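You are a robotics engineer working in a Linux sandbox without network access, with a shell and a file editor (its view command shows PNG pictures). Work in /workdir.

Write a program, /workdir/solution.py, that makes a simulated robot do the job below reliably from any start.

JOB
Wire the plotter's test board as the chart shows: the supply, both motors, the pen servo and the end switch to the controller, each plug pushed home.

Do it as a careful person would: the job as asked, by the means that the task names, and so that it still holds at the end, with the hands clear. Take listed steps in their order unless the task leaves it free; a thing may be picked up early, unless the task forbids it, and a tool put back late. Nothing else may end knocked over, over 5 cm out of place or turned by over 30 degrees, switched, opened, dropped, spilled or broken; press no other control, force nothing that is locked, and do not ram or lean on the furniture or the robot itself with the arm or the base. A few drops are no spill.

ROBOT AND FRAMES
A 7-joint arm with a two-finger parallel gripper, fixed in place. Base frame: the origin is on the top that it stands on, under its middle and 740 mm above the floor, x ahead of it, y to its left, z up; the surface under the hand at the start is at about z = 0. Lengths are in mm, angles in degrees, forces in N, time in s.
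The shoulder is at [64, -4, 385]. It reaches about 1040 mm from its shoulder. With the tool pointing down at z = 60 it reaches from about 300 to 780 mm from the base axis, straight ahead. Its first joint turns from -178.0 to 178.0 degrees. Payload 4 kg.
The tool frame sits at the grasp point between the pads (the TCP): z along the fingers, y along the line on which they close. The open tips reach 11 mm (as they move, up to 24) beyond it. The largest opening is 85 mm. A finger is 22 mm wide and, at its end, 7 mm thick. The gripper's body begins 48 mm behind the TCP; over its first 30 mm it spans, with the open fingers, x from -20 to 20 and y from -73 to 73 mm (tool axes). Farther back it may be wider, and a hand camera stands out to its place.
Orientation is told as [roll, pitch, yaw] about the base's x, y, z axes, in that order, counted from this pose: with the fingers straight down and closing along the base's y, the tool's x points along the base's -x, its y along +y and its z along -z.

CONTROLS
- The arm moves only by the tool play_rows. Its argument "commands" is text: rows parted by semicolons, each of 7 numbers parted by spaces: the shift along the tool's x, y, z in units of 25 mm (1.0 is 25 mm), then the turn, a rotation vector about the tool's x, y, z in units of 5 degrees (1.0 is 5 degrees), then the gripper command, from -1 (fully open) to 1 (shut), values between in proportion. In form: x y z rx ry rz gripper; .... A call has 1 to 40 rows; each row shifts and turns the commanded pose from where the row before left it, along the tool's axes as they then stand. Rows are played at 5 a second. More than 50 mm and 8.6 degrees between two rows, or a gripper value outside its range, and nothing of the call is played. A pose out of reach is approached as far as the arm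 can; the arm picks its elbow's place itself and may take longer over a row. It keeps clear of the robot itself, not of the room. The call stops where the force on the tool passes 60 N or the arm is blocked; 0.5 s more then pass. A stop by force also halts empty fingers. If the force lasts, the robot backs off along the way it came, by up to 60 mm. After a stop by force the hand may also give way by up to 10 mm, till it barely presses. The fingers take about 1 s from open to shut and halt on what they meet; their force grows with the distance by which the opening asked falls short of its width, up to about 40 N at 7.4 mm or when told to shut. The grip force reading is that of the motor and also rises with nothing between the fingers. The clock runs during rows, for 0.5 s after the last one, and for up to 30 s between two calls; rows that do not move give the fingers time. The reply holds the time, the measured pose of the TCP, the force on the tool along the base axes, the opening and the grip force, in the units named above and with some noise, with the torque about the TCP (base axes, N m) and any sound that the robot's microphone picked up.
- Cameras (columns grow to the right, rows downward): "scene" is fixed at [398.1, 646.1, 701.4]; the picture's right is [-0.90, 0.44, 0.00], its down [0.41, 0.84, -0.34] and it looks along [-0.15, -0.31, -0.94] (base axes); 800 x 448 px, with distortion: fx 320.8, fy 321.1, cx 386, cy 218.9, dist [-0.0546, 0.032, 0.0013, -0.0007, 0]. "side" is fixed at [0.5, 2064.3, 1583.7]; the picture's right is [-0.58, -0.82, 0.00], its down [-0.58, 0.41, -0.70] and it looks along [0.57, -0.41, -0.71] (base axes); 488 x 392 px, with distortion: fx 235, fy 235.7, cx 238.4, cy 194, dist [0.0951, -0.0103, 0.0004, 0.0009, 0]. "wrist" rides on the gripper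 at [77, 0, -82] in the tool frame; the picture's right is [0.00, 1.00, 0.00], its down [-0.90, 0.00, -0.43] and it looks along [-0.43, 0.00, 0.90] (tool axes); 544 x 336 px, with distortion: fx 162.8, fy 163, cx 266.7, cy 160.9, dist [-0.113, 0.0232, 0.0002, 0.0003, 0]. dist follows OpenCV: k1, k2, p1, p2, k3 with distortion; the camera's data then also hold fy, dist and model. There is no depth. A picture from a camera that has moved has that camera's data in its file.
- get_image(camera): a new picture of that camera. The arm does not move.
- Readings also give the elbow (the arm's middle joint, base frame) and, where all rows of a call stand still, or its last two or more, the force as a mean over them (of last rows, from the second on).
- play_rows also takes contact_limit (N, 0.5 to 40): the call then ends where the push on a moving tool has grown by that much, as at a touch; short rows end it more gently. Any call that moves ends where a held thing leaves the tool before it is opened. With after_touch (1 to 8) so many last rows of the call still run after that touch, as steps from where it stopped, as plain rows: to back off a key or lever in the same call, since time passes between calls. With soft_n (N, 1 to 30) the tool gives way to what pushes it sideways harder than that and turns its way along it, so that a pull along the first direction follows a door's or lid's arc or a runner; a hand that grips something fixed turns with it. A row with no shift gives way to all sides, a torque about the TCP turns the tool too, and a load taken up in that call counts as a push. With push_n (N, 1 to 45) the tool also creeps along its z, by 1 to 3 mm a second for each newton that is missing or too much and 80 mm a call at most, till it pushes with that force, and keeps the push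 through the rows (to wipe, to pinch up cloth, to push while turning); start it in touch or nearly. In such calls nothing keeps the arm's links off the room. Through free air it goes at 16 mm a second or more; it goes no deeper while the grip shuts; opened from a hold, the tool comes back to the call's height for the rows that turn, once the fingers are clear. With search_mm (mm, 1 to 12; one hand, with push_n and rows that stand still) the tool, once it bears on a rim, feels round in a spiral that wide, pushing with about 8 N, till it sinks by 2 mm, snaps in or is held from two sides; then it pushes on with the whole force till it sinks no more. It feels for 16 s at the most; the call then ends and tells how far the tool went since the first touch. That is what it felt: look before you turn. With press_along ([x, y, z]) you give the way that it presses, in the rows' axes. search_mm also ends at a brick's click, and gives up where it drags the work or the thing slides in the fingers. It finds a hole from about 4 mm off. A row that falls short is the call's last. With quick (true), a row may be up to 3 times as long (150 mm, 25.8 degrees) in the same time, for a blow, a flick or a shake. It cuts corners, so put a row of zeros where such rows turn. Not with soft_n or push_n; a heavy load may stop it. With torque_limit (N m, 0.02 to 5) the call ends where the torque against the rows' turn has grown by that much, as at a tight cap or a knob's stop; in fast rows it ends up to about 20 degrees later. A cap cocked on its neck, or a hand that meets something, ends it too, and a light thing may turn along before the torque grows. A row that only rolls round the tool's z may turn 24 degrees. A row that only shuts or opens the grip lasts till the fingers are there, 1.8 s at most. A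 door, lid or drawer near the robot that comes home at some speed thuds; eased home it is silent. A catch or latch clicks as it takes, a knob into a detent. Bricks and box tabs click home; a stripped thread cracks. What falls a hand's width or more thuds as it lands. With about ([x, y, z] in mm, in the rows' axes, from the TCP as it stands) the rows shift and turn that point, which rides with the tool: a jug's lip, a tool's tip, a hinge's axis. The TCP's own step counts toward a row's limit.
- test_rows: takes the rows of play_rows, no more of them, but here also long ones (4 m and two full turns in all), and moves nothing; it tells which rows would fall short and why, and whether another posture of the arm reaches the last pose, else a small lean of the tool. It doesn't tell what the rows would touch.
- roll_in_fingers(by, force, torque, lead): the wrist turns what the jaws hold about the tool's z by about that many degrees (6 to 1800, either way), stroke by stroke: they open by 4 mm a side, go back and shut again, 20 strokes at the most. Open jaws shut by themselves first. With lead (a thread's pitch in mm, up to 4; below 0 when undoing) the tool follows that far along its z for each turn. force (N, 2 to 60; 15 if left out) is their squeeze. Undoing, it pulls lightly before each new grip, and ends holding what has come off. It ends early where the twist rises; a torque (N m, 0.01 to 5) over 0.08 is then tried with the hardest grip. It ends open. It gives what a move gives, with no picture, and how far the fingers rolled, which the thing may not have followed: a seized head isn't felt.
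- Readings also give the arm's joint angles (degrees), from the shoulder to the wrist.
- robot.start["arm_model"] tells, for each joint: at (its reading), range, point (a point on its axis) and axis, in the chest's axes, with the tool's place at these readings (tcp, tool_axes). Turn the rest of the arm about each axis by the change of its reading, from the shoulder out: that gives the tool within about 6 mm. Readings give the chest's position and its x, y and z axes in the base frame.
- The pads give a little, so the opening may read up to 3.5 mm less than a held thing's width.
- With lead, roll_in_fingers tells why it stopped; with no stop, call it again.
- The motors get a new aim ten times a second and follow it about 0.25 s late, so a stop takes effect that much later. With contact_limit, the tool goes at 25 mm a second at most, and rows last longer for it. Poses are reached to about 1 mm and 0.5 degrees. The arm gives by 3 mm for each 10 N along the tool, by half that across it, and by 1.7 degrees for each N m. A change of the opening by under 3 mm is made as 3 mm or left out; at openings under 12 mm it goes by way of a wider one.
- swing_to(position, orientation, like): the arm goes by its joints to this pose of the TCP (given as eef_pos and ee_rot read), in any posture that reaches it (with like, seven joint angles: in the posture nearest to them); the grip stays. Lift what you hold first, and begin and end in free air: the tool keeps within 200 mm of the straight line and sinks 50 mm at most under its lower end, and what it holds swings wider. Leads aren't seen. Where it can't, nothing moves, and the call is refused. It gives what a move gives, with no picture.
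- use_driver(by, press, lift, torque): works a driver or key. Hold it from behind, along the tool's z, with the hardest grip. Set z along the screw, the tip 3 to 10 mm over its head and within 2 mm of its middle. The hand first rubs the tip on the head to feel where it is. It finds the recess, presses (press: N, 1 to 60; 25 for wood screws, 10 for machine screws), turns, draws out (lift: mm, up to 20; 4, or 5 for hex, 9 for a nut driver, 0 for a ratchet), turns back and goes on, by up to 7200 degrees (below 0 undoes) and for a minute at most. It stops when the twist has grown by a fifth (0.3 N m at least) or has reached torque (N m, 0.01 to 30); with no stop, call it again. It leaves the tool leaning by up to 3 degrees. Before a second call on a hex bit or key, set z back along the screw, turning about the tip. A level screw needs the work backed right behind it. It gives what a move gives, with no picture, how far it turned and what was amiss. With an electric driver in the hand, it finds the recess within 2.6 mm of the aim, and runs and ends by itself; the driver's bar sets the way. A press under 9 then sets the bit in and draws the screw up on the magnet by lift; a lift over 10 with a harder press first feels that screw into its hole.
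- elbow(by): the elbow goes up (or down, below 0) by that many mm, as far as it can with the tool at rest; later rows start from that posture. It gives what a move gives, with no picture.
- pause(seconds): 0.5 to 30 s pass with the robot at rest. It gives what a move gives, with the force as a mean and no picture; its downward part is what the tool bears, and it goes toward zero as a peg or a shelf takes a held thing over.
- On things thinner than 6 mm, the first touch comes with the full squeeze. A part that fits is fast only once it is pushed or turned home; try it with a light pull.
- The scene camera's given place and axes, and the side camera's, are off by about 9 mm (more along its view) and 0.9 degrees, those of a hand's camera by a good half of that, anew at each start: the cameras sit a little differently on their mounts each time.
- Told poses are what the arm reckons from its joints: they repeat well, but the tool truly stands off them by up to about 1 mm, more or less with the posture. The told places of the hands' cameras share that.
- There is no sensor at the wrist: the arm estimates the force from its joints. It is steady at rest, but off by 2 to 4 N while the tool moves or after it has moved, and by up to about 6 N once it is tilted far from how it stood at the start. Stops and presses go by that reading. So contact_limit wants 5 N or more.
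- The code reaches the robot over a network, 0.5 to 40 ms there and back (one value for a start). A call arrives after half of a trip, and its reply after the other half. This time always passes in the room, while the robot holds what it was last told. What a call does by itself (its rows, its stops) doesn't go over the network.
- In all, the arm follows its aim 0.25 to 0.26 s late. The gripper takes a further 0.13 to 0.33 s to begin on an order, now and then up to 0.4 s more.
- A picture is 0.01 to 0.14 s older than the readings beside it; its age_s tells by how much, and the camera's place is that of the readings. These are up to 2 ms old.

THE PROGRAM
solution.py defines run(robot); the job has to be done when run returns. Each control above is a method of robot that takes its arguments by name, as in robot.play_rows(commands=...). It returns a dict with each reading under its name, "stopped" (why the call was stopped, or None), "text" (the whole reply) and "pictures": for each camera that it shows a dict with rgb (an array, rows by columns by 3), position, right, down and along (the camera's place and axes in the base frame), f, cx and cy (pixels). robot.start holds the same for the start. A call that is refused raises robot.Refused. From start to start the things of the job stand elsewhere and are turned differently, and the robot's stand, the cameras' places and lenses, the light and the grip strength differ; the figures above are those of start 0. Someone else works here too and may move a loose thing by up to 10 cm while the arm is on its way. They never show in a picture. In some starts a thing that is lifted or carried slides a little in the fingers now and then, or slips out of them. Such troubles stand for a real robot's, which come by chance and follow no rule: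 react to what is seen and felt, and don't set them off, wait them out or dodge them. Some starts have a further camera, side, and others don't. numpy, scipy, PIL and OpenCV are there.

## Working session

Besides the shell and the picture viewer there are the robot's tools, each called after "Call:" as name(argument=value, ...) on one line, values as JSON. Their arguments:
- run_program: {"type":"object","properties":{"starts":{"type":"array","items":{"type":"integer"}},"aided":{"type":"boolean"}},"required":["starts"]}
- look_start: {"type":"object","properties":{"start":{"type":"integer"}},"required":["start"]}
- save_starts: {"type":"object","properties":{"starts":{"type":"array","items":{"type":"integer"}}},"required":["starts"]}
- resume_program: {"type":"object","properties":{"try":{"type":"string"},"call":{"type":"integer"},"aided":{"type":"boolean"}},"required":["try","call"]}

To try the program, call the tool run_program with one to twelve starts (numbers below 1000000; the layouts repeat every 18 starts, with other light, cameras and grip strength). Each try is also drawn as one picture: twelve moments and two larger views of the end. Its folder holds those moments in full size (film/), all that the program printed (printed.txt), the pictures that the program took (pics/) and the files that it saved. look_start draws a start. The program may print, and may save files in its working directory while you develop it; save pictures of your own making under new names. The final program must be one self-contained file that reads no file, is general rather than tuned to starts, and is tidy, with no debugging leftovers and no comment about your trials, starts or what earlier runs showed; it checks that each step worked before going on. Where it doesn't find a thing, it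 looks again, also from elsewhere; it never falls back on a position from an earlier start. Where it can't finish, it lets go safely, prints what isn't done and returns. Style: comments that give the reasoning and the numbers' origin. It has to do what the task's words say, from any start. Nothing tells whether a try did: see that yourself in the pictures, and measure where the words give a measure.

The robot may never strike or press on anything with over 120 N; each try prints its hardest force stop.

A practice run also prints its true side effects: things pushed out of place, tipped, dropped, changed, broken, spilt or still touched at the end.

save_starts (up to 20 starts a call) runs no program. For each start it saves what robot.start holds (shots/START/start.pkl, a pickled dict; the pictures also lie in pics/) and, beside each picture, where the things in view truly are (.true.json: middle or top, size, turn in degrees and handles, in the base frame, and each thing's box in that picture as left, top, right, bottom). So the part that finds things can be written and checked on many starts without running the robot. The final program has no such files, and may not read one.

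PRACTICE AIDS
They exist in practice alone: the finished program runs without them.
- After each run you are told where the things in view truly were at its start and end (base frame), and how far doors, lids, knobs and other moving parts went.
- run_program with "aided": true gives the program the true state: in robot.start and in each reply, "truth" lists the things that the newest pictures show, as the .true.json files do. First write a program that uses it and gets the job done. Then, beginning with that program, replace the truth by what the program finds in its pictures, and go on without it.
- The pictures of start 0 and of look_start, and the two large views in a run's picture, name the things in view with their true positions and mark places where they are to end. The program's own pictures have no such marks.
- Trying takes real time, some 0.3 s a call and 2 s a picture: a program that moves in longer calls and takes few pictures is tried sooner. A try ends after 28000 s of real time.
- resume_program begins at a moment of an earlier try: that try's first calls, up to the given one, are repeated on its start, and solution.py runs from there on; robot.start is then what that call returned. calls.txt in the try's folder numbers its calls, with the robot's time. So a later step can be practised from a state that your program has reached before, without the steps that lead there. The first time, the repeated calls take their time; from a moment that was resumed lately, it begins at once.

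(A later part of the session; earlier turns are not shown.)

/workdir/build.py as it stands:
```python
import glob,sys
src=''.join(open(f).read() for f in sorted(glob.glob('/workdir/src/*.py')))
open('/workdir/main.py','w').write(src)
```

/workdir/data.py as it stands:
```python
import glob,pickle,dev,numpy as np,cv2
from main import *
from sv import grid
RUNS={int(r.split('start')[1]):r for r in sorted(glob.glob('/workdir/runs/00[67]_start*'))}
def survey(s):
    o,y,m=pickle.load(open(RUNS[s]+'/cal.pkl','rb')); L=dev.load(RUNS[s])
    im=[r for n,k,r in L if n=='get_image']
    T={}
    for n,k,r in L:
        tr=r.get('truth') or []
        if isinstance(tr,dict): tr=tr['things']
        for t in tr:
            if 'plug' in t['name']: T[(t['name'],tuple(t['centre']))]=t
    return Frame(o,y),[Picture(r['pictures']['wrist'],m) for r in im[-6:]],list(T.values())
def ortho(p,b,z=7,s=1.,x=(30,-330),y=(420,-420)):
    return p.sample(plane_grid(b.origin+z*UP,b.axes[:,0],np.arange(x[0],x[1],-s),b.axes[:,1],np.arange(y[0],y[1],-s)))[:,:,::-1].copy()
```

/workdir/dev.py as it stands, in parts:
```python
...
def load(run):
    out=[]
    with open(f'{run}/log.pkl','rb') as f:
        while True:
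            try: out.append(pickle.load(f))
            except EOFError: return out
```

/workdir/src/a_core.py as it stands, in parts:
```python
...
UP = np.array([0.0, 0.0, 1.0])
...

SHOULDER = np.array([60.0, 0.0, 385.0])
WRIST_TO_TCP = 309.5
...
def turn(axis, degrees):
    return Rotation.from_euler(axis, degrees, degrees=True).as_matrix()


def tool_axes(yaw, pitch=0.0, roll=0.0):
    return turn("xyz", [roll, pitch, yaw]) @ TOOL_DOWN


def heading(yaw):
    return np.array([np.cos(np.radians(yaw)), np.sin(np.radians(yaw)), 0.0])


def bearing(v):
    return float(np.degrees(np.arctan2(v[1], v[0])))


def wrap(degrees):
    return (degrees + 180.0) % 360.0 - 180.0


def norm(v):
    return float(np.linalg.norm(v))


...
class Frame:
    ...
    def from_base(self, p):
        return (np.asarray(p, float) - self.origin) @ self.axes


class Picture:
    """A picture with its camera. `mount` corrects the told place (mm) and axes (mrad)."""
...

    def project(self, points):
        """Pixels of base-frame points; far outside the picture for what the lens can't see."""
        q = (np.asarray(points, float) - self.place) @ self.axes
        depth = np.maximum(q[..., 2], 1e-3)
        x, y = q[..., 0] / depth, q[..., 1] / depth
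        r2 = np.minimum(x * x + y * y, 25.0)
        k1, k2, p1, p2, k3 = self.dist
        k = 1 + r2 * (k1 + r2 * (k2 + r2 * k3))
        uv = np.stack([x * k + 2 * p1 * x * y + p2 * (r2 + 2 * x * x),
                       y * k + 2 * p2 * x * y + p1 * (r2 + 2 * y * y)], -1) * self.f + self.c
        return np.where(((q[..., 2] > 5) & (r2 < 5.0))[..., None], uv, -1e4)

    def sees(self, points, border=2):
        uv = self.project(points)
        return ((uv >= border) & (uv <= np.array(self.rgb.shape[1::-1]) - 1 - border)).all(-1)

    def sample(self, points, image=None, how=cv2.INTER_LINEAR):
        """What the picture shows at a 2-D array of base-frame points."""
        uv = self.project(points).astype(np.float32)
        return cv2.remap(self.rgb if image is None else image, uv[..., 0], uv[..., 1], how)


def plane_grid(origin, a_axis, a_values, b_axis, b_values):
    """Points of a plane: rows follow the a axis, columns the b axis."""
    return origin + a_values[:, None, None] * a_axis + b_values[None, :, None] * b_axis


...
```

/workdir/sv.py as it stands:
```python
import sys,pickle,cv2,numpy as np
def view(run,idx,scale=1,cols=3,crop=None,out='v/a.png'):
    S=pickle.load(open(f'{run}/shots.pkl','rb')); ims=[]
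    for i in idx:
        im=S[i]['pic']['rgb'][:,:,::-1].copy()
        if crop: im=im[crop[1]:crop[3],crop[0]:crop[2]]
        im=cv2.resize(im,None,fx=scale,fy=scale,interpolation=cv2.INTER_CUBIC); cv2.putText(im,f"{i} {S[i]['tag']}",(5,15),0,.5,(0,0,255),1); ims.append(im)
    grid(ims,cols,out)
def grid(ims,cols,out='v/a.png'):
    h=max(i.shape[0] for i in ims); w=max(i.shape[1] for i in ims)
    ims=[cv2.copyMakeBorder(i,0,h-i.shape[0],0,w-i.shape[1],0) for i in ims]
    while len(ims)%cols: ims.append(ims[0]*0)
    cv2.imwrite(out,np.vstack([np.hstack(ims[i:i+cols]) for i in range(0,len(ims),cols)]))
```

```bash
cd /workdir; python3 - <<'E'
from data import *
A=[]
for s in RUNS:
    L=dev.load(RUNS[s]); st=None; a=[]
    for n,k,r in L:
        if 'eef_pos' in r: st=r
        if 'wrist' in r['pictures']:
            p=Picture(r['pictures']['wrist']); ro,pi,ya=st['ee_rot']; R=tool_axes(ya,pi,ro)
            a.append(np.r_[(p.told_place-st['eef_pos'])@R,Rotation.from_matrix(R.T@p.told_axes@turn('z',-90)).as_rotvec(degrees=True)])
    A.append(np.mean(a,0))
print(np.mean(A,0).round(3),np.std(A,0).round(3))
E
cat > src/c_plugs.py <<'E'


# Hue in degrees, after the bench has been made grey; black is told by its darkness.
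HUES = {"red": 2.0, "orange": 29.0, "green": 140.0, "blue": 223.0}
COLOURS = ("black", *HUES)
BODY = np.array([26.0, 16.0, 13.0])   # a plug's body: length, width, height
NOSE = {colour: 9.0 if colour == "black" else 8.0 for colour in COLOURS}
TIP = 24.0   # how far the nearly shut finger tips reach beyond the TCP


def box(x, y, z):
    return np.array([[a, b, c] for a in x for b in y for c in z], float)


def rod(x0, r0, x1, r1):
    angles = np.radians(np.arange(0, 360, 45))
    return np.array([[x, r * np.cos(a), r * np.sin(a)] for x, r in ((x0, r0), (x1, r1)) for a in angles])


# Convex parts of a plug about the body's middle, nose toward +x: the body (less 0.3 mm
# for its rounded edges), the strain relief and the first stretch of cable.
PLUG_PARTS = (box(*((-s, s) for s in BODY / 2 - 0.3)), rod(-13, 3.6, -22, 2.5), rod(-22, 2.0, -30, 2.0))


def gripper_parts(opening):
    """Convex parts of the hand in the tool frame, a little oversize."""
    parts = [box((-40, 40), (-45, 45), (-110, -46))]
    tip = TIP - 13 * (opening / 85) ** 3
    for side in (-1, 1):
        inner = side * opening / 2
        parts.append(box((-11.5, 11.5), (inner, inner + side * 8), (tip - 38, tip + 0.5)))
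        parts.append(np.r_[box((-14, 14), (inner + side * 6, inner + side * 13), (tip - 12,)),
                           box((-14, 14), (inner + side * 2, inner + side * 22), (tip - 38,))])
        parts.append(np.r_[box((-20, 20), (inner, inner + side * 27), (tip - 37,)),
                           box((-20, 20), (side * 5, side * 55 + inner / 2), (-60,))])
    return parts


def draw_hull(mask, picture, points):
    """Mark the outline of a convex solid; its points are joined by pieces, as the lens bends lines."""
    i, j = np.triu_indices(len(points), 1)
    share = np.linspace(0, 1, 7)[:, None, None]
    uv = picture.project(points[i] * share + points[j] * (1 - share)).reshape(-1, 2)
    uv = uv[uv[:, 0] > -5e3]
    if len(uv) > 2:
        cv2.fillConvexPoly(mask, cv2.convexHull(np.round(uv * 8).astype(np.int32)), 1, shift=3)
    return mask


class Plug:
    """A plug's pose: the middle of its body and its axes (x out of the nose, y across its width)."""

    def __init__(self, colour, centre, axes, score=0.0):
        self.colour, self.centre, self.axes, self.score = colour, np.array(centre, float), axes, score

    @property
    def yaw(self):
        return bearing(self.axes[:, 0])

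    def to_base(self, p):
        return np.asarray(p, float) @ self.axes.T + self.centre


class View:
    """A hand-camera picture sorted into the leads' colours: per colour, each pixel's share from 0 to 1."""

    def __init__(self, picture, board, opening):
        self.picture, self.board = picture, board
        shape = picture.rgb.shape[:2]
        tcp, axes = picture.tool()
        self.hand, fixed = np.zeros(shape, np.uint8), np.zeros(shape, np.uint8)
        for part in gripper_parts(opening):
            draw_hull(self.hand, picture, part @ axes.T + tcp)
        for y in range(-340, 330, 67):
            draw_hull(fixed, picture, board.to_base(box((-6, 400), (y, y + 67), (0, 14))))
            draw_hull(fixed, picture, board.to_base(box((0, 400), (y, y + 67), (14, 90))))
        self.hand = cv2.dilate(self.hand, np.ones((3, 3), np.uint8)) > 0
        self.hidden = self.hand | (cv2.dilate(fixed, np.ones((3, 3), np.uint8)) > 0)

        bench = plane_grid(board.origin, board.axes[:, 0], np.arange(-220.0, -10, 4),
                           board.axes[:, 1], np.arange(-400.0, 400, 4))
        clear = picture.sees(bench) & (picture.sample(bench, self.hidden.astype(np.uint8)) == 0)
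        samples = picture.sample(bench)[clear] if clear.sum() > 50 else picture.rgb[~self.hand]
        grey = np.maximum(np.median(samples, axis=0), 1).astype(np.float32)
        self.balanced = cv2.GaussianBlur(picture.rgb.astype(np.float32), (0, 0), 0.5) / grey
        hue, saturation, value = cv2.cvtColor(self.balanced, cv2.COLOR_RGB2HSV).transpose(2, 0, 1)
        # Plugs have a saturation of 0.55 to 0.8; the bench and its shadows stay under 0.12.
        tint = np.clip((saturation - 0.1) / 0.42, 0, 1) * np.clip((saturation * value - 0.05) / 0.07, 0, 1)
        self.share = {colour: tint * (abs(wrap(hue - at)) < (13.5 if at < 90 else 35))
                      for colour, at in HUES.items()}
        # Black plugs are 0.2 to 0.45 times as bright as the bench around them.
        around = cv2.morphologyEx(np.minimum(value, 1.15), cv2.MORPH_CLOSE, np.ones((41, 41), np.uint8))
        dark = np.clip((0.78 - value / np.maximum(around, 0.5)) / 0.38, 0, 1)
        self.share["black"] = dark * np.clip(1 - 2 * tint, 0, 1)

    def evidence(self, colour):
        """+0.5 where the colour shows, -0.5 on bare bench, 0 where something else may cover it."""
        others = np.clip(sum(self.share[c] for c in HUES if c != colour), 0, 1)
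        if colour != "black":
            others = np.maximum(others, np.clip(2 * self.share["black"] - 1, 0, 1))
        return ((self.share[colour] - 0.5 + 0.4 * others) * ~self.hidden).astype(np.float32)


def outline_distance(uv, u, v):
    """Signed distance (px, below 0 inside) of pixels to the convex outline of some picture points."""
    hull = cv2.convexHull(uv.astype(np.float32))[:, 0].astype(float)
    if len(hull) < 3:
        return np.full(np.broadcast(u, v).shape, 1e3)
    edge = np.roll(hull, -1, 0) - hull
    n = np.c_[edge[:, 1], -edge[:, 0]] / np.hypot(*edge.T)[:, None]
    return (u[..., None] * n[:, 0] + v[..., None] * n[:, 1] - (hull * n).sum(1)).max(-1)


def silhouette(picture, plug, parts=PLUG_PARTS, margin=3):
    """A plug's soft silhouette as (window of the picture, shares); None if it's out of the picture."""
    uvs = [picture.project(plug.to_base(part)) for part in parts]
    every = np.concatenate(uvs)
    low = np.maximum(np.floor(every.min(0)).astype(int) - margin, 0)
    high = np.minimum(np.ceil(every.max(0)).astype(int) + margin + 1, picture.rgb.shape[1::-1])
    if every.min() < -5e3 or (high <= low).any():
        return None
    u, v = np.arange(low[0], high[0], dtype=float)[None, :], np.arange(low[1], high[1], dtype=float)[:, None]
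    distance = np.min([outline_distance(uv, u, v) for uv in uvs], axis=0)
    return np.s_[low[1]:high[1], low[0]:high[0]], np.clip(0.5 - distance / 2.0, 0, 1)


def agreement(picture, evidence, plug):
    """How well a plug's silhouette covers its colour: (sum of the evidence, silhouette's area)."""
    shown = silhouette(picture, plug)
    return (0.0, 1.0) if shown is None else (float((evidence[shown[0]] * shown[1]).sum()), float(shown[1].sum()) + 1)


def climb(function, start, steps, rounds=4):
    """Pattern search for a maximum, halving the steps each round."""
    x, steps = np.array(start, float), np.array(steps, float)
    best = function(x)
    for _ in range(rounds):
        for _ in range(12):
            before = best
            for i, sign in ((i, sign) for i in range(len(x)) for sign in (1, -1)):
                trial = x.copy()
                trial[i] += sign * steps[i]
                value = function(trial)
                if value > best:
                    x, best = trial, value
            if best == before:
                break
        steps /= 2
    return x, best


def fit_lying(view, evidence, colour, near):
    """The plug lying flat on the bench near a place that fits the picture best."""
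    z = view.board.origin[2] + BODY[2] / 2

    def plug_at(x):
        return Plug(colour, [x[0], x[1], z], turn("z", x[2]))

    def fit(x):
        return agreement(view.picture, evidence, plug_at(x))[0]

    yaws = sorted(range(0, 360, 20), key=lambda yaw: -fit([near[0], near[1], yaw]))
    starts = [yaws[0], yaws[0] + 180, next(y for y in yaws if 30 < (y - yaws[0]) % 180 < 150)]
    x = max((climb(fit, [near[0], near[1], yaw], [2, 2, 10], 1) for yaw in starts), key=lambda r: r[1])[0]
    plug = plug_at(climb(fit, x, [1, 1, 4], 3)[0])
    total, area = agreement(view.picture, evidence, plug)
    plug.score = 2 * total / area
    return plug


def find_plugs(view, colour, near=None, within=60.0):
    """Plugs of a colour that lie on the bench (near a place, if given), best first."""
    board, picture = view.board, view.picture
    evidence = view.evidence(colour)
    grid = plane_grid(board.origin + BODY[2] / 2 * UP, board.axes[:, 0], np.arange(-400.0, 0, 1.5),
                      board.axes[:, 1], np.arange(-520.0, 520, 1.5))
    allowed = picture.sees(grid, 5)
    if near is not None:
        allowed &= np.linalg.norm(grid[..., :2] - near[:2], axis=-1) < within
    disc = cv2.getStructuringElement(cv2.MORPH_ELLIPSE, (11, 11)).astype(np.float32)
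    plugs = []
    for _ in range(6):
        flat = picture.sample(grid, evidence)
        # A body fills a 16 mm disc and a cable doesn't; a wide patch of the colour is no plug.
        blob = cv2.filter2D(flat, -1, disc / disc.sum()) * (allowed & (cv2.blur(flat, (41, 41)) < 0.05))
        at = np.unravel_index(blob.argmax(), blob.shape)
        if blob[at] < 0.1:
            break
        plug = fit_lying(view, evidence, colour, grid[at])
        allowed &= np.linalg.norm(grid - grid[at], axis=-1) > 9
        if plug.score > 0.35:
            plugs.append(plug)
            window, shares = silhouette(picture, plug)
            evidence[window] = np.where(shares > 0.2, np.minimum(evidence[window], -0.1), evidence[window])
    return sorted(plugs, key=lambda plug: -plug.score)
E
python3 - <<'E'
s=open('/workdir/src/a_core.py').read()
s=s.replace('''    def project(self, points):''','''    def tool(self):
        """The TCP and the tool's axes when the hand camera took this picture."""
        axes = self.told_axes @ turn("z", -90) @ turn("y", CAMERA_TILT)
        return self.told_place - axes @ CAMERA_PLACE, axes

    def project(self, points):''')
s=s.replace('''SHOULDER = ''','''CAMERA_PLACE = np.array([77.4, 0.0, -82.0])   # the hand camera in the tool frame, as told
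CAMERA_TILT = 25.57
SHOULDER = ''',1)
open('/workdir/src/a_core.py','w').write(s)
E
```

```text
[ 7.7123e+01 -1.2900e-01 -8.2023e+01  1.0000e-02 -2.5501e+01 -1.0000e-03] [0.602 0.398 0.245 0.049 0.026 0.046]
```

```bash
cd /workdir; python3 - <<'E'
from data import *
for s in list(RUNS)[:7]:
    L=dev.load(RUNS[s]); st=None; a=[]
    for n,k,r in L:
        if 'eef_pos' in r: st=r
        if 'wrist' in r['pictures']:
            p=Picture(r['pictures']['wrist']); ro,pi,ya=st['ee_rot']; R=tool_axes(ya,pi,ro)
            a.append(np.r_[(p.told_place-st['eef_pos'])@R,Rotation.from_matrix(R.T@p.told_axes@turn('z',-90)).as_rotvec(degrees=True)])
    print(s,a[0].round(2),np.mean(a,0).round(2),np.std(a,0).round(2))
    if s==1: print(np.array(a).round(2))
E
```

```text
0 [ 7.740e+01  2.000e-01 -8.200e+01  2.000e-02 -2.557e+01  2.000e-02] [ 7.716e+01 -5.000e-01 -8.204e+01 -7.000e-02 -2.549e+01  0.000e+00] [0.24 0.28 0.13 0.04 0.05 0.03]
1 [ 7.846e+01  5.000e-01 -8.104e+01  4.000e-02 -2.551e+01 -6.000e-02] [ 7.897e+01 -2.800e-01 -8.113e+01 -9.000e-02 -2.549e+01  3.000e-02] [0.24 0.27 0.12 0.04 0.03 0.03]
[[ 7.846e+01  5.000e-01 -8.104e+01  4.000e-02 -2.551e+01 -6.000e-02]
 [ 7.898e+01 -4.900e-01 -8.100e+01 -9.000e-02 -2.550e+01  3.000e-02]
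 [ 7.882e+01 -4.900e-01 -8.115e+01 -7.000e-02 -2.549e+01  3.000e-02]
 [ 7.892e+01  8.000e-02 -8.110e+01 -1.300e-01 -2.552e+01 -0.000e+00]
 [ 7.891e+01 -2.900e-01 -8.104e+01 -1.100e-01 -2.546e+01  4.000e-02]
 [ 7.871e+01 -2.900e-01 -8.110e+01 -8.000e-02 -2.545e+01  7.000e-02]
 [ 7.899e+01 -4.000e-01 -8.141e+01 -6.000e-02 -2.550e+01  8.000e-02]
 [ 7.912e+01 -3.500e-01 -8.094e+01 -1.000e-01 -2.550e+01  3.000e-02]
 [ 7.933e+01 -5.600e-01 -8.134e+01 -1.000e-01 -2.550e+01  2.000e-02]
 [ 7.898e+01 -4.900e-01 -8.118e+01 -1.100e-01 -2.543e+01  3.000e-02]
 [ 7.884e+01 -2.000e-01 -8.114e+01 -1.100e-01 -2.552e+01  4.000e-02]
 [ 7.912e+01 -3.500e-01 -8.108e+01 -1.000e-01 -2.542e+01  3.000e-02]
 [ 7.941e+01 -3.500e-01 -8.114e+01 -1.100e-01 -2.552e+01  3.000e-02]]
10 [ 76.3    0.4  -82.2    0.   -25.47   0.  ] [ 7.755e+01 -7.000e-02 -8.215e+01 -2.000e-02 -2.554e+01  3.000e-02] [0.41 0.25 0.18 0.03 0.04 0.03]
15 [ 7.730e+01  7.700e-01 -8.200e+01 -9.000e-02 -2.555e+01  1.000e-02] [ 7.680e+01 -5.700e-01 -8.211e+01  7.000e-02 -2.546e+01  0.000e+00] [0.27 0.41 0.13 0.05 0.04 0.02]
11 [ 7.706e+01  7.400e-01 -8.193e+01  1.100e-01 -2.547e+01 -3.000e-02] [ 7.743e+01 -3.000e-02 -8.205e+01  1.000e-02 -2.555e+01 -1.000e-02] [0.21 0.33 0.15 0.06 0.04 0.03]
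12 [ 7.700e+01  2.000e-01 -8.190e+01  6.000e-02 -2.558e+01 -8.000e-02] [ 7.725e+01 -2.500e-01 -8.200e+01 -4.000e-02 -2.548e+01  0.000e+00] [0.15 0.23 0.19 0.03 0.04 0.03]
13 [ 7.736e+01 -2.200e-01 -8.224e+01  1.000e-02 -2.540e+01 -2.000e-02] [ 7.647e+01 -2.700e-01 -8.198e+01  4.000e-02 -2.551e+01 -3.000e-02] [0.31 0.24 0.17 0.04 0.04 0.02]
```

```bash
cd /workdir; sed -i 's/\[77.4, 0.0, -82.0\]/[77.2, 0.0, -82.0]/; s/CAMERA_TILT = 25.57/CAMERA_TILT = 25.5/' src/a_core.py; python3 build.py; cat > tdet.py <<'E'
from data import *
import time
E=[[],[]]; t0=time.time(); n=0
for s in RUNS:
    b,P,T=survey(s); seen=set()
    for k,p in enumerate(P):
        v=View(p,b,85.); n+=1
        for c in COLOURS:
            for g in find_plugs(v,c):
                tt=[(norm((np.array(t['centre'])-NOSE[c]/2*heading(t['yaw']+90)-g.centre)[:2]),i,t) for i,t in enumerate(T) if t['name'].startswith(c)]
                d,i,t=min(tt,key=lambda a:a[0]); dy=wrap(g.yaw-t['yaw']-90)
                if k<2: seen.add(i)
                if d>4 or abs(dy)>8: print(s,k,c,'score %.2f d %.1f dyaw %.0f'%(g.score,d,dy),b.from_base(g.centre).round(),p.project(g.centre).round())
                else: E[k>=2].append((g.score,d,dy,c=='black'))
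    if len(seen)<10: print(s,'missed',[T[i]['name'] for i in range(10) if i not in seen])
for e in E: e=np.array(e); print(len(e),np.percentile(np.abs(e[:,:3]),[0,5,50,95,100],axis=0).T.round(2).tolist())
print((time.time()-t0)/n)
E
python3 tdet.py
```

```text
0 2 orange score 0.87 d 6.8 dyaw -91 [-41. 221.   6.] [545. 199.]
1 3 red score 0.87 d 6.1 dyaw -56 [-40. 361.   6.] [547. 198.]
1 3 green score 0.57 d 1.7 dyaw -176 [-64.   1.   6.] [319. 185.]
1 4 blue score 0.70 d 50.3 dyaw -9 [-137. -275.    6.] [-14. 129.]
10 5 black score 0.48 d 61.5 dyaw -158 [-212.  -73.    6.] [-20.  69.]
15 2 orange score 0.50 d 67.8 dyaw 15 [-150.  149.    6.] [559. 127.]
15 4 blue score 0.77 d 7.8 dyaw -125 [-208. -223.    6.] [-17.  71.]
15 5 black score 0.87 d 2.3 dyaw -10 [ -49. -223.    6.] [ 13. 176.]
15 5 black score 0.44 d 67.1 dyaw 159 [-135. -175.    6.] [ -8. 113.]
12 0 black score 0.90 d 4.9 dyaw 10 [-169.  -51.    6.] [130.  99.]
12 1 black score 0.86 d 4.7 dyaw 144 [-170.  -34.    6.] [345.  95.]
12 2 black score 0.95 d 12.9 dyaw -21 [-167.  -42.    6.] [403. 107.]
12 2 orange score 0.49 d 96.4 dyaw -89 [-136.  160.    6.] [564. 134.]
12 5 black score 0.92 d 9.2 dyaw 58 [-168.  -39.    6.] [ 30. 109.]
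12 5 black score 0.63 d 23.6 dyaw -99 [-168.  -79.    6.] [-20. 107.]
13 4 black score 0.68 d 164.5 dyaw -54 [-221. -191.    7.] [-13.  51.]
13 5 black score 0.48 d 57.1 dyaw 77 [-135. -126.    7.] [-18. 139.]
17 2 black score 0.47 d 166.8 dyaw -176 [-283.  -62.    6.] [428. -22.]
17 5 black score 0.69 d 1.4 dyaw 176 [-128. -141.    6.] [ -2. 145.]
3 3 black score 0.76 d 4.1 dyaw 178 [ -59. -119.    6.] [228. 192.]
3 4 blue score 0.65 d 56.5 dyaw 167 [-152. -259.    6.] [-16. 124.]
3 5 black score 0.37 d 98.7 dyaw -6 [-153. -115.    6.] [-16. 121.]
4 3 red score 0.43 d 61.6 dyaw -80 [-112.  314.    6.] [562. 155.]
4 5 black score 0.52 d 77.4 dyaw -2 [-165. -105.    6.] [-12. 110.]
5 2 orange score 0.48 d 81.8 dyaw -75 [-140.  146.    6.] [565. 136.]
5 3 black score 0.79 d 1.7 dyaw 179 [-104. -167.    6.] [185. 159.]
5 4 blue score 0.82 d 0.9 dyaw 145 [-151. -241.    6.] [  0. 121.]
5 5 black score 0.39 d 55.5 dyaw -153 [-150. -114.    6.] [-20. 119.]
6 2 orange score 0.47 d 68.4 dyaw -83 [-174.  129.    6.] [563.  99.]
6 3 red score 0.46 d 74.1 dyaw -84 [-149.  282.    6.] [565. 122.]
6 4 blue score 0.46 d 49.3 dyaw 80 [-106. -303.    6.] [-18. 158.]
6 5 black score 0.39 d 84.5 dyaw 81 [-128. -158.    6.] [-20. 120.]
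7 2 orange score 0.47 d 52.9 dyaw -77 [-85. 197.   6.] [560. 177.]
7 5 black score 0.52 d 50.3 dyaw 155 [-185. -100.    6.] [-17.  95.]
9 2 orange score 0.64 d 44.4 dyaw -82 [-116.  197.    6.] [562. 152.]
9 2 orange score 0.38 d 132.6 dyaw -95 [-200.  119.    6.] [564.  79.]
316 [[0.35, 0.44, 0.75, 0.85, 0.91], [0.01, 0.38, 1.42, 2.9, 3.78], [0.0, 0.0, 1.0, 3.0, 5.0]]
537 [[0.37, 0.6, 0.85, 0.92, 0.95], [0.09, 0.36, 1.19, 2.32, 3.73], [0.0, 0.0, 1.0, 3.0, 7.0]]
2.065867861111959
```

```bash
cd /workdir; python3 - <<'E'
from data import *
out=[]
for s in RUNS:
    o,y,m=pickle.load(open(RUNS[s]+'/cal.pkl','rb')); L=dev.load(RUNS[s]); st=None; rows=[]
    ims=[]
    for n,k,r in L:
        if 'eef_pos' in r: st=r
        if n=='get_image': ims.append((Picture(r['pictures']['wrist'],m),st))
    g=np.median([p.rgb.mean(2) for p,_ in ims[-4:]],0).astype(np.float32); p,st=ims[-2]
    ro,pi,ya=st['ee_rot']; res=[]
    for tcp,R in (p.tool(),(np.array(st['eef_pos']),tool_axes(ya,pi,ro))):
        zs=np.arange(0,22,.1); ys=np.arange(-56,56,.1)
        f=p.sample(plane_grid(tcp+11*R[:,0],R[:,2],zs,R[:,1],ys),g,cv2.INTER_CUBIC)
        zt=[]; yo=[]
        for side in (-1,1):
            prof=f[:,(abs(ys*side-46)<1.5)].mean(1); d=np.gradient(cv2.GaussianBlur(prof[:,None],(0,0),4)[:,0]); zt.append(zs[d.argmax()])
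            prof=f[(zs>4)&(zs<8)].mean(0); d=np.gradient(cv2.GaussianBlur(prof[:,None],(0,0),4)[:,0])*side*(ys*side>46); yo.append(ys[d.argmax()])
        res+= [np.mean(zt),np.mean(yo),(yo[1]-yo[0])/2]
    out.append(res); print(s,np.round(res,2),round(o[2],1))
print(np.mean(out,0).round(2),np.std(out,0).round(2))
E
```

```text
0 [ 7.95  0.55 49.35  8.15  0.   49.5 ] -0.3
1 [ 4.95  0.45 48.25  9.    0.25 49.75] -1.3
10 [ 7.85  0.95 49.05  8.4   1.   49.3 ] -1.0
15 [ 8.1   0.3  49.3   7.75 -0.45 49.05] -0.6
11 [ 7.85  0.4  49.3   8.3   0.35 49.55] -0.1
12 [ 8.6   0.4  49.5   8.45  0.1  49.4 ] -1.0
13 [ 8.25  0.5  49.1   7.3   0.3  48.5 ] -0.8
14 [ 7.    0.65 49.05  7.45  1.05 49.35] -0.1
17 [ 7.1   0.35 49.35  6.55  0.85 49.15] -0.0
2 [ 6.65  0.15 49.15  5.8  -0.55 48.85] -0.2
3 [ 8.05  0.25 49.25  8.75  0.85 49.65] -0.9
4 [ 7.55 -0.4  49.3   6.7  -0.2  48.9 ] -0.5
5 [ 7.45  0.2  49.4   7.1   1.35 49.35] -0.1
6 [ 6.9  -0.15 49.25  6.35 -0.6  49.  ] 0.8
7 [ 7.8   0.   49.3   8.25 -0.65 49.45] -0.4
9 [ 6.85 -0.15 49.45  5.9  -1.   49.1 ] 0.4
[ 7.43  0.28 49.21  7.51  0.17 49.24] [0.84 0.33 0.28 0.99 0.69 0.32]
```

```bash
cd /workdir && ls -la . src runs && cat src/a_core.py
```

```text
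.:
total 112
drwxr-xr-x  9 agent agent  4096 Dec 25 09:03 .
drwxr-xr-x 22 root  root   4096 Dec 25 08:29 ..
drwxr-xr-x  2 agent agent  4096 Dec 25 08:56 __pycache__
-rw-r--r--  1 agent agent   725 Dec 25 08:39 ba0.py
-rw-r--r--  1 agent agent  2332 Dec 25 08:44 ba1.py
-rw-r--r--  1 agent agent   470 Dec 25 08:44 ba8.pkl
-rw-r--r--  1 agent agent   132 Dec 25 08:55 build.py
-rw-r--r--  1 agent agent   783 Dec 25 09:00 data.py
-rw-r--r--  1 agent agent   775 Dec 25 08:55 dev.py
-rw-r--r--  1 agent agent  3761 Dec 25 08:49 lib.py
-rw-r--r--  1 agent agent 27158 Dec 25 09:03 main.py
-rw-r--r--  1 agent agent  1589 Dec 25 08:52 meas.py
-rw-r--r--  1 agent agent   806 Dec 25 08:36 mont.py
drwxr-xr-x  2 agent agent  4096 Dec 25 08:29 pics
drwxr-xr-x 22 agent agent  4096 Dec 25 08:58 runs
drwxr-xr-x 19 agent agent  4096 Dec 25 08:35 shots
-rw-r--r--  1 agent agent   685 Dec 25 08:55 solution.py
drwxr-xr-x  2 agent agent  4096 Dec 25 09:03 src
drwxr-xr-x  3 agent agent  4096 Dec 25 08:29 start0
-rw-r--r--  1 agent agent   765 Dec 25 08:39 sv.py
-rw-r--r--  1 agent agent   944 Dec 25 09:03 tdet.py
drwxr-xr-x  2 agent agent  4096 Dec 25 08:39 v

runs:
total 88
drwxr-xr-x 22 agent agent 4096 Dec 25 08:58 .
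drwxr-xr-x  9 agent agent 4096 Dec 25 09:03 ..
drwxr-xr-x  4 agent agent 4096 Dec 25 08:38 002_start8
drwxr-xr-x  4 agent agent 4096 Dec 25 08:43 003_start8
drwxr-xr-x  4 agent agent 4096 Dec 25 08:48 004_start8
drwxr-xr-x  4 agent agent 4096 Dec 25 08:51 005_start8
drwxr-xr-x  4 agent agent 4096 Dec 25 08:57 006_start0
drwxr-xr-x  4 agent agent 4096 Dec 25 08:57 006_start1
drwxr-xr-x  4 agent agent 4096 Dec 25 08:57 006_start10
drwxr-xr-x  4 agent agent 4096 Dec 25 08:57 006_start15
drwxr-xr-x  4 agent agent 4096 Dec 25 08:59 007_start11
drwxr-xr-x  4 agent agent 4096 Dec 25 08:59 007_start12
drwxr-xr-x  4 agent agent 4096 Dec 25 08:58 007_start13
drwxr-xr-x  4 agent agent 4096 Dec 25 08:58 007_start14
drwxr-xr-x  4 agent agent 4096 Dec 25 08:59 007_start17
drwxr-xr-x  4 agent agent 4096 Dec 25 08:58 007_start2
drwxr-xr-x  4 agent agent 4096 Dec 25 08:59 007_start3
drwxr-xr-x  4 agent agent 4096 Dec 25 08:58 007_start4
drwxr-xr-x  4 agent agent 4096 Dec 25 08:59 007_start5
drwxr-xr-x  4 agent agent 4096 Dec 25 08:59 007_start6
drwxr-xr-x  4 agent agent 4096 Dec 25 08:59 007_start7
drwxr-xr-x  4 agent agent 4096 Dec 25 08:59 007_start9

src:
total 44
drwxr-xr-x 2 agent agent 4096 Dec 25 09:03 .
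drwxr-xr-x 9 agent agent 4096 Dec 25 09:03 ..
-rw-r--r-- 1 agent agent 9067 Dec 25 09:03 a_core.py
-rw-r--r-- 1 agent agent 8535 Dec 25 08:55 b_board.py
-rw-r--r-- 1 agent agent 9556 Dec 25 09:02 c_plugs.py
import numpy as np
import cv2
from scipy.optimize import least_squares
from scipy.spatial.transform import Rotation

UP = np.array([0.0, 0.0, 1.0])
TOOL_DOWN = np.diag([-1.0, 1.0, -1.0])   # the tool's axes at roll = pitch = yaw = 0

# Board frame: origin on the bench under the controller's middle socket, x into the
# sockets, y along the board toward the supply, z up. Sizes were triangulated with the hand camera.
SOCKET_Z = 42.5
# name: (y, width and height of the dark opening, round?)
SOCKETS = {
    "supply": (270.0, 7.5, 7.5, True),
    "motor A": (165.0, 14.0, 7.5, False),
    "controller POWER": (80.0, 7.5, 7.5, True),
    "controller A": (40.0, 14.0, 7.5, False),
    "controller B": (0.0, 14.0, 7.5, False),
    "controller PEN": (-40.0, 12.0, 8.0, False),
    "controller STOP": (-80.0, 9.5, 9.0, False),
    "motor B": (-155.0, 14.0, 7.5, False),
    "pen servo": (-225.0, 12.0, 8.0, False),
    "end switch": (-295.0, 9.5, 9.0, False),
}
LID_CENTRE = np.array([35.0, 0.0, 61.0])   # the controller's red lid
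LID_SIZE = (200.0, 62.0)

CAMERA_PLACE = np.array([77.2, 0.0, -82.0])   # the hand camera in the tool frame, as told
CAMERA_TILT = 25.5
SHOULDER = np.array([60.0, 0.0, 385.0])
WRIST_TO_TCP = 309.5
REACH = (262.0, 724.0)   # shoulder to wrist: 243 at the elbow's limit, 735 stretched, less a margin


def turn(axis, degrees):
    return Rotation.from_euler(axis, degrees, degrees=True).as_matrix()


def tool_axes(yaw, pitch=0.0, roll=0.0):
    return turn("xyz", [roll, pitch, yaw]) @ TOOL_DOWN


def heading(yaw):
    return np.array([np.cos(np.radians(yaw)), np.sin(np.radians(yaw)), 0.0])


def bearing(v):
    return float(np.degrees(np.arctan2(v[1], v[0])))


def wrap(degrees):
    return (degrees + 180.0) % 360.0 - 180.0


def norm(v):
    return float(np.linalg.norm(v))


def reach_margin(p, axes):
    """How many mm the wrist stays inside the shell that the arm can reach."""
    d = norm(p - WRIST_TO_TCP * axes[:, 2] - SHOULDER)
    return min(d - REACH[0], REACH[1] - d)


def into_reach(p, axes):
    """The nearest pose at the same height and orientation that the arm can reach."""
    w = p - WRIST_TO_TCP * axes[:, 2] - SHOULDER
    r = norm(w[:2])
    lo, hi = (np.sqrt(max(d * d - w[2] ** 2, 1.0)) for d in (REACH[0] + 10, REACH[1] - 10))
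    return p + np.append(w[:2] * (np.clip(r, lo, hi) / r - 1), 0.0)


class Frame:
    """An upright frame on the bench: an origin and a yaw."""

    def __init__(self, origin, yaw):
        self.origin, self.yaw = np.array(origin, float), float(yaw)
        self.axes = turn("z", yaw)

    def to_base(self, p):
        return np.asarray(p, float) @ self.axes.T + self.origin

    def from_base(self, p):
        return (np.asarray(p, float) - self.origin) @ self.axes


class Picture:
    """A picture with its camera. `mount` corrects the told place (mm) and axes (mrad)."""

    def __init__(self, data, mount=None):
        self.rgb = np.asarray(data["rgb"])
        self.f = np.array([data["f"], data.get("fy", data["f"])], float)
        self.c = np.array([data["cx"], data["cy"]], float)
        self.dist = np.zeros(5)
        if data.get("dist") is not None:
            self.dist[:len(data["dist"])] = data["dist"]
        u, _, v = np.linalg.svd(np.array([data["right"], data["down"], data["along"]], float).T)
        self.told_axes, self.told_place = u @ v, np.array(data["position"], float)
        self.set_mount(np.zeros(6) if mount is None else mount)

    def set_mount(self, mount):
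        self.place = self.told_place + self.told_axes @ mount[:3]
        self.axes = self.told_axes @ Rotation.from_rotvec(mount[3:] / 1000).as_matrix()

    def tool(self):
        """The TCP and the tool's axes when the hand camera took this picture."""
        axes = self.told_axes @ turn("z", -90) @ turn("y", CAMERA_TILT)
        return self.told_place - axes @ CAMERA_PLACE, axes

    def project(self, points):
        """Pixels of base-frame points; far outside the picture for what the lens can't see."""
        q = (np.asarray(points, float) - self.place) @ self.axes
        depth = np.maximum(q[..., 2], 1e-3)
        x, y = q[..., 0] / depth, q[..., 1] / depth
        r2 = np.minimum(x * x + y * y, 25.0)
        k1, k2, p1, p2, k3 = self.dist
        k = 1 + r2 * (k1 + r2 * (k2 + r2 * k3))
        uv = np.stack([x * k + 2 * p1 * x * y + p2 * (r2 + 2 * x * x),
                       y * k + 2 * p2 * x * y + p1 * (r2 + 2 * y * y)], -1) * self.f + self.c
        return np.where(((q[..., 2] > 5) & (r2 < 5.0))[..., None], uv, -1e4)

    def sees(self, points, border=2):
        uv = self.project(points)
        return ((uv >= border) & (uv <= np.array(self.rgb.shape[1::-1]) - 1 - border)).all(-1)

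    def sample(self, points, image=None, how=cv2.INTER_LINEAR):
        """What the picture shows at a 2-D array of base-frame points."""
        uv = self.project(points).astype(np.float32)
        return cv2.remap(self.rgb if image is None else image, uv[..., 0], uv[..., 1], how)


def plane_grid(origin, a_axis, a_values, b_axis, b_values):
    """Points of a plane: rows follow the a axis, columns the b axis."""
    return origin + a_values[:, None, None] * a_axis + b_values[None, :, None] * b_axis


class Arm:
    """Absolute moves on top of the relative rows; keeps the commanded pose and what was heard."""

    def __init__(self, robot):
        self.robot = robot
        self.state = robot.start
        self.opening = float(self.state["gripper_width"])
        self.mount = np.zeros(6)
        self.heard = []
        self.resync()

    @property
    def p(self):
        return np.array(self.state["eef_pos"], float)

    @property
    def axes(self):
        roll, pitch, yaw = self.state["ee_rot"]
        return tool_axes(yaw, pitch, roll)

    @property
    def force(self):
        return np.array(self.state.get("mean force", self.state["force"]), float)

    @property
    def width(self):
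        return float(self.state["gripper_width"])

    def resync(self):
        self.aim, self.aim_axes = self.p, self.axes

    def note(self, reply):
        self.state = reply
        if reply.get("heard"):
            self.heard.append(str(reply["heard"]))
        return reply

    def move(self, p=None, axes=None, opening=None, step=40.0, rest=2, **options):
        """A straight move in rows of at most `step` mm, then `rest` rows to settle. True if not stopped."""
        p = self.aim if p is None else np.array(p, float)
        axes = self.aim_axes if axes is None else axes
        if opening is not None:
            self.opening = opening
        grip = float(np.clip(1 - self.opening / 42.5, -1, 1))
        swing = Rotation.from_matrix(self.aim_axes.T @ axes).as_rotvec()
        n = int(max(1, np.ceil(norm(p - self.aim) / step), np.ceil(np.degrees(norm(swing)) / 8)))
        rows = []
        for i in range(n):
            now = self.aim_axes @ Rotation.from_rotvec(swing * i / n).as_matrix()
            rows.append([*((p - self.aim) @ now / n / 25), *(np.degrees(swing) / n / 5), grip])
        rows += [[0.0] * 6 + [grip]] * rest
        for i in range(0, len(rows), 40):
            text = "; ".join(" ".join(f"{v:.5f}" for v in row) for row in rows[i:i + 40])
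            reply = self.note(self.robot.play_rows(commands=text, **options))
            if reply["stopped"] or "out of reach" in reply["text"]:
                self.resync()
                return False
        self.aim, self.aim_axes = p, axes
        return True

    def settle_at(self, p, axes, tolerance=0.35, **options):
        """A move in free air, then up to three nudges that take out the servo's error."""
        done = self.move(p, axes, **options)
        for _ in range(3):
            off = np.degrees(Rotation.from_matrix(self.axes.T @ axes).magnitude())
            if not done or (norm(self.p - p) < tolerance and off < 0.4):
                break
            self.resync()
            done = self.move(p, axes)
        return done

    def swing(self, p, yaw):
        """To a pose with the tool down, in the plain elbow-up posture with the last joint mid-range."""
        azimuth = bearing(p - SHOULDER)
        like = [azimuth, 35.0, 0.0, 85.0, 0.0, 60.0, wrap(180 + yaw - azimuth)]
        try:
            self.note(self.robot.swing_to(position=[float(v) for v in p],
                                          orientation=[0.0, 0.0, wrap(yaw)], like=like))
            self.note(self.robot.pause(seconds=0.5))
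            self.resync()
        except self.robot.Refused:
            start = bearing(-self.aim_axes[:, 0])
            # Turn the way round that keeps the last joint inside its range.
            by = like[6] - self.state["joint angles"][6] + azimuth - bearing(self.p - SHOULDER)
            by += wrap(yaw - start - by)
            for part in (1 / 3, 2 / 3, 1):
                self.move(self.aim + (p - self.aim) * part, tool_axes(start + by * part), rest=0)
        self.move(p, tool_axes(yaw))

    def look(self):
        return Picture(self.robot.get_image(camera="wrist")["pictures"]["wrist"], self.mount)
```

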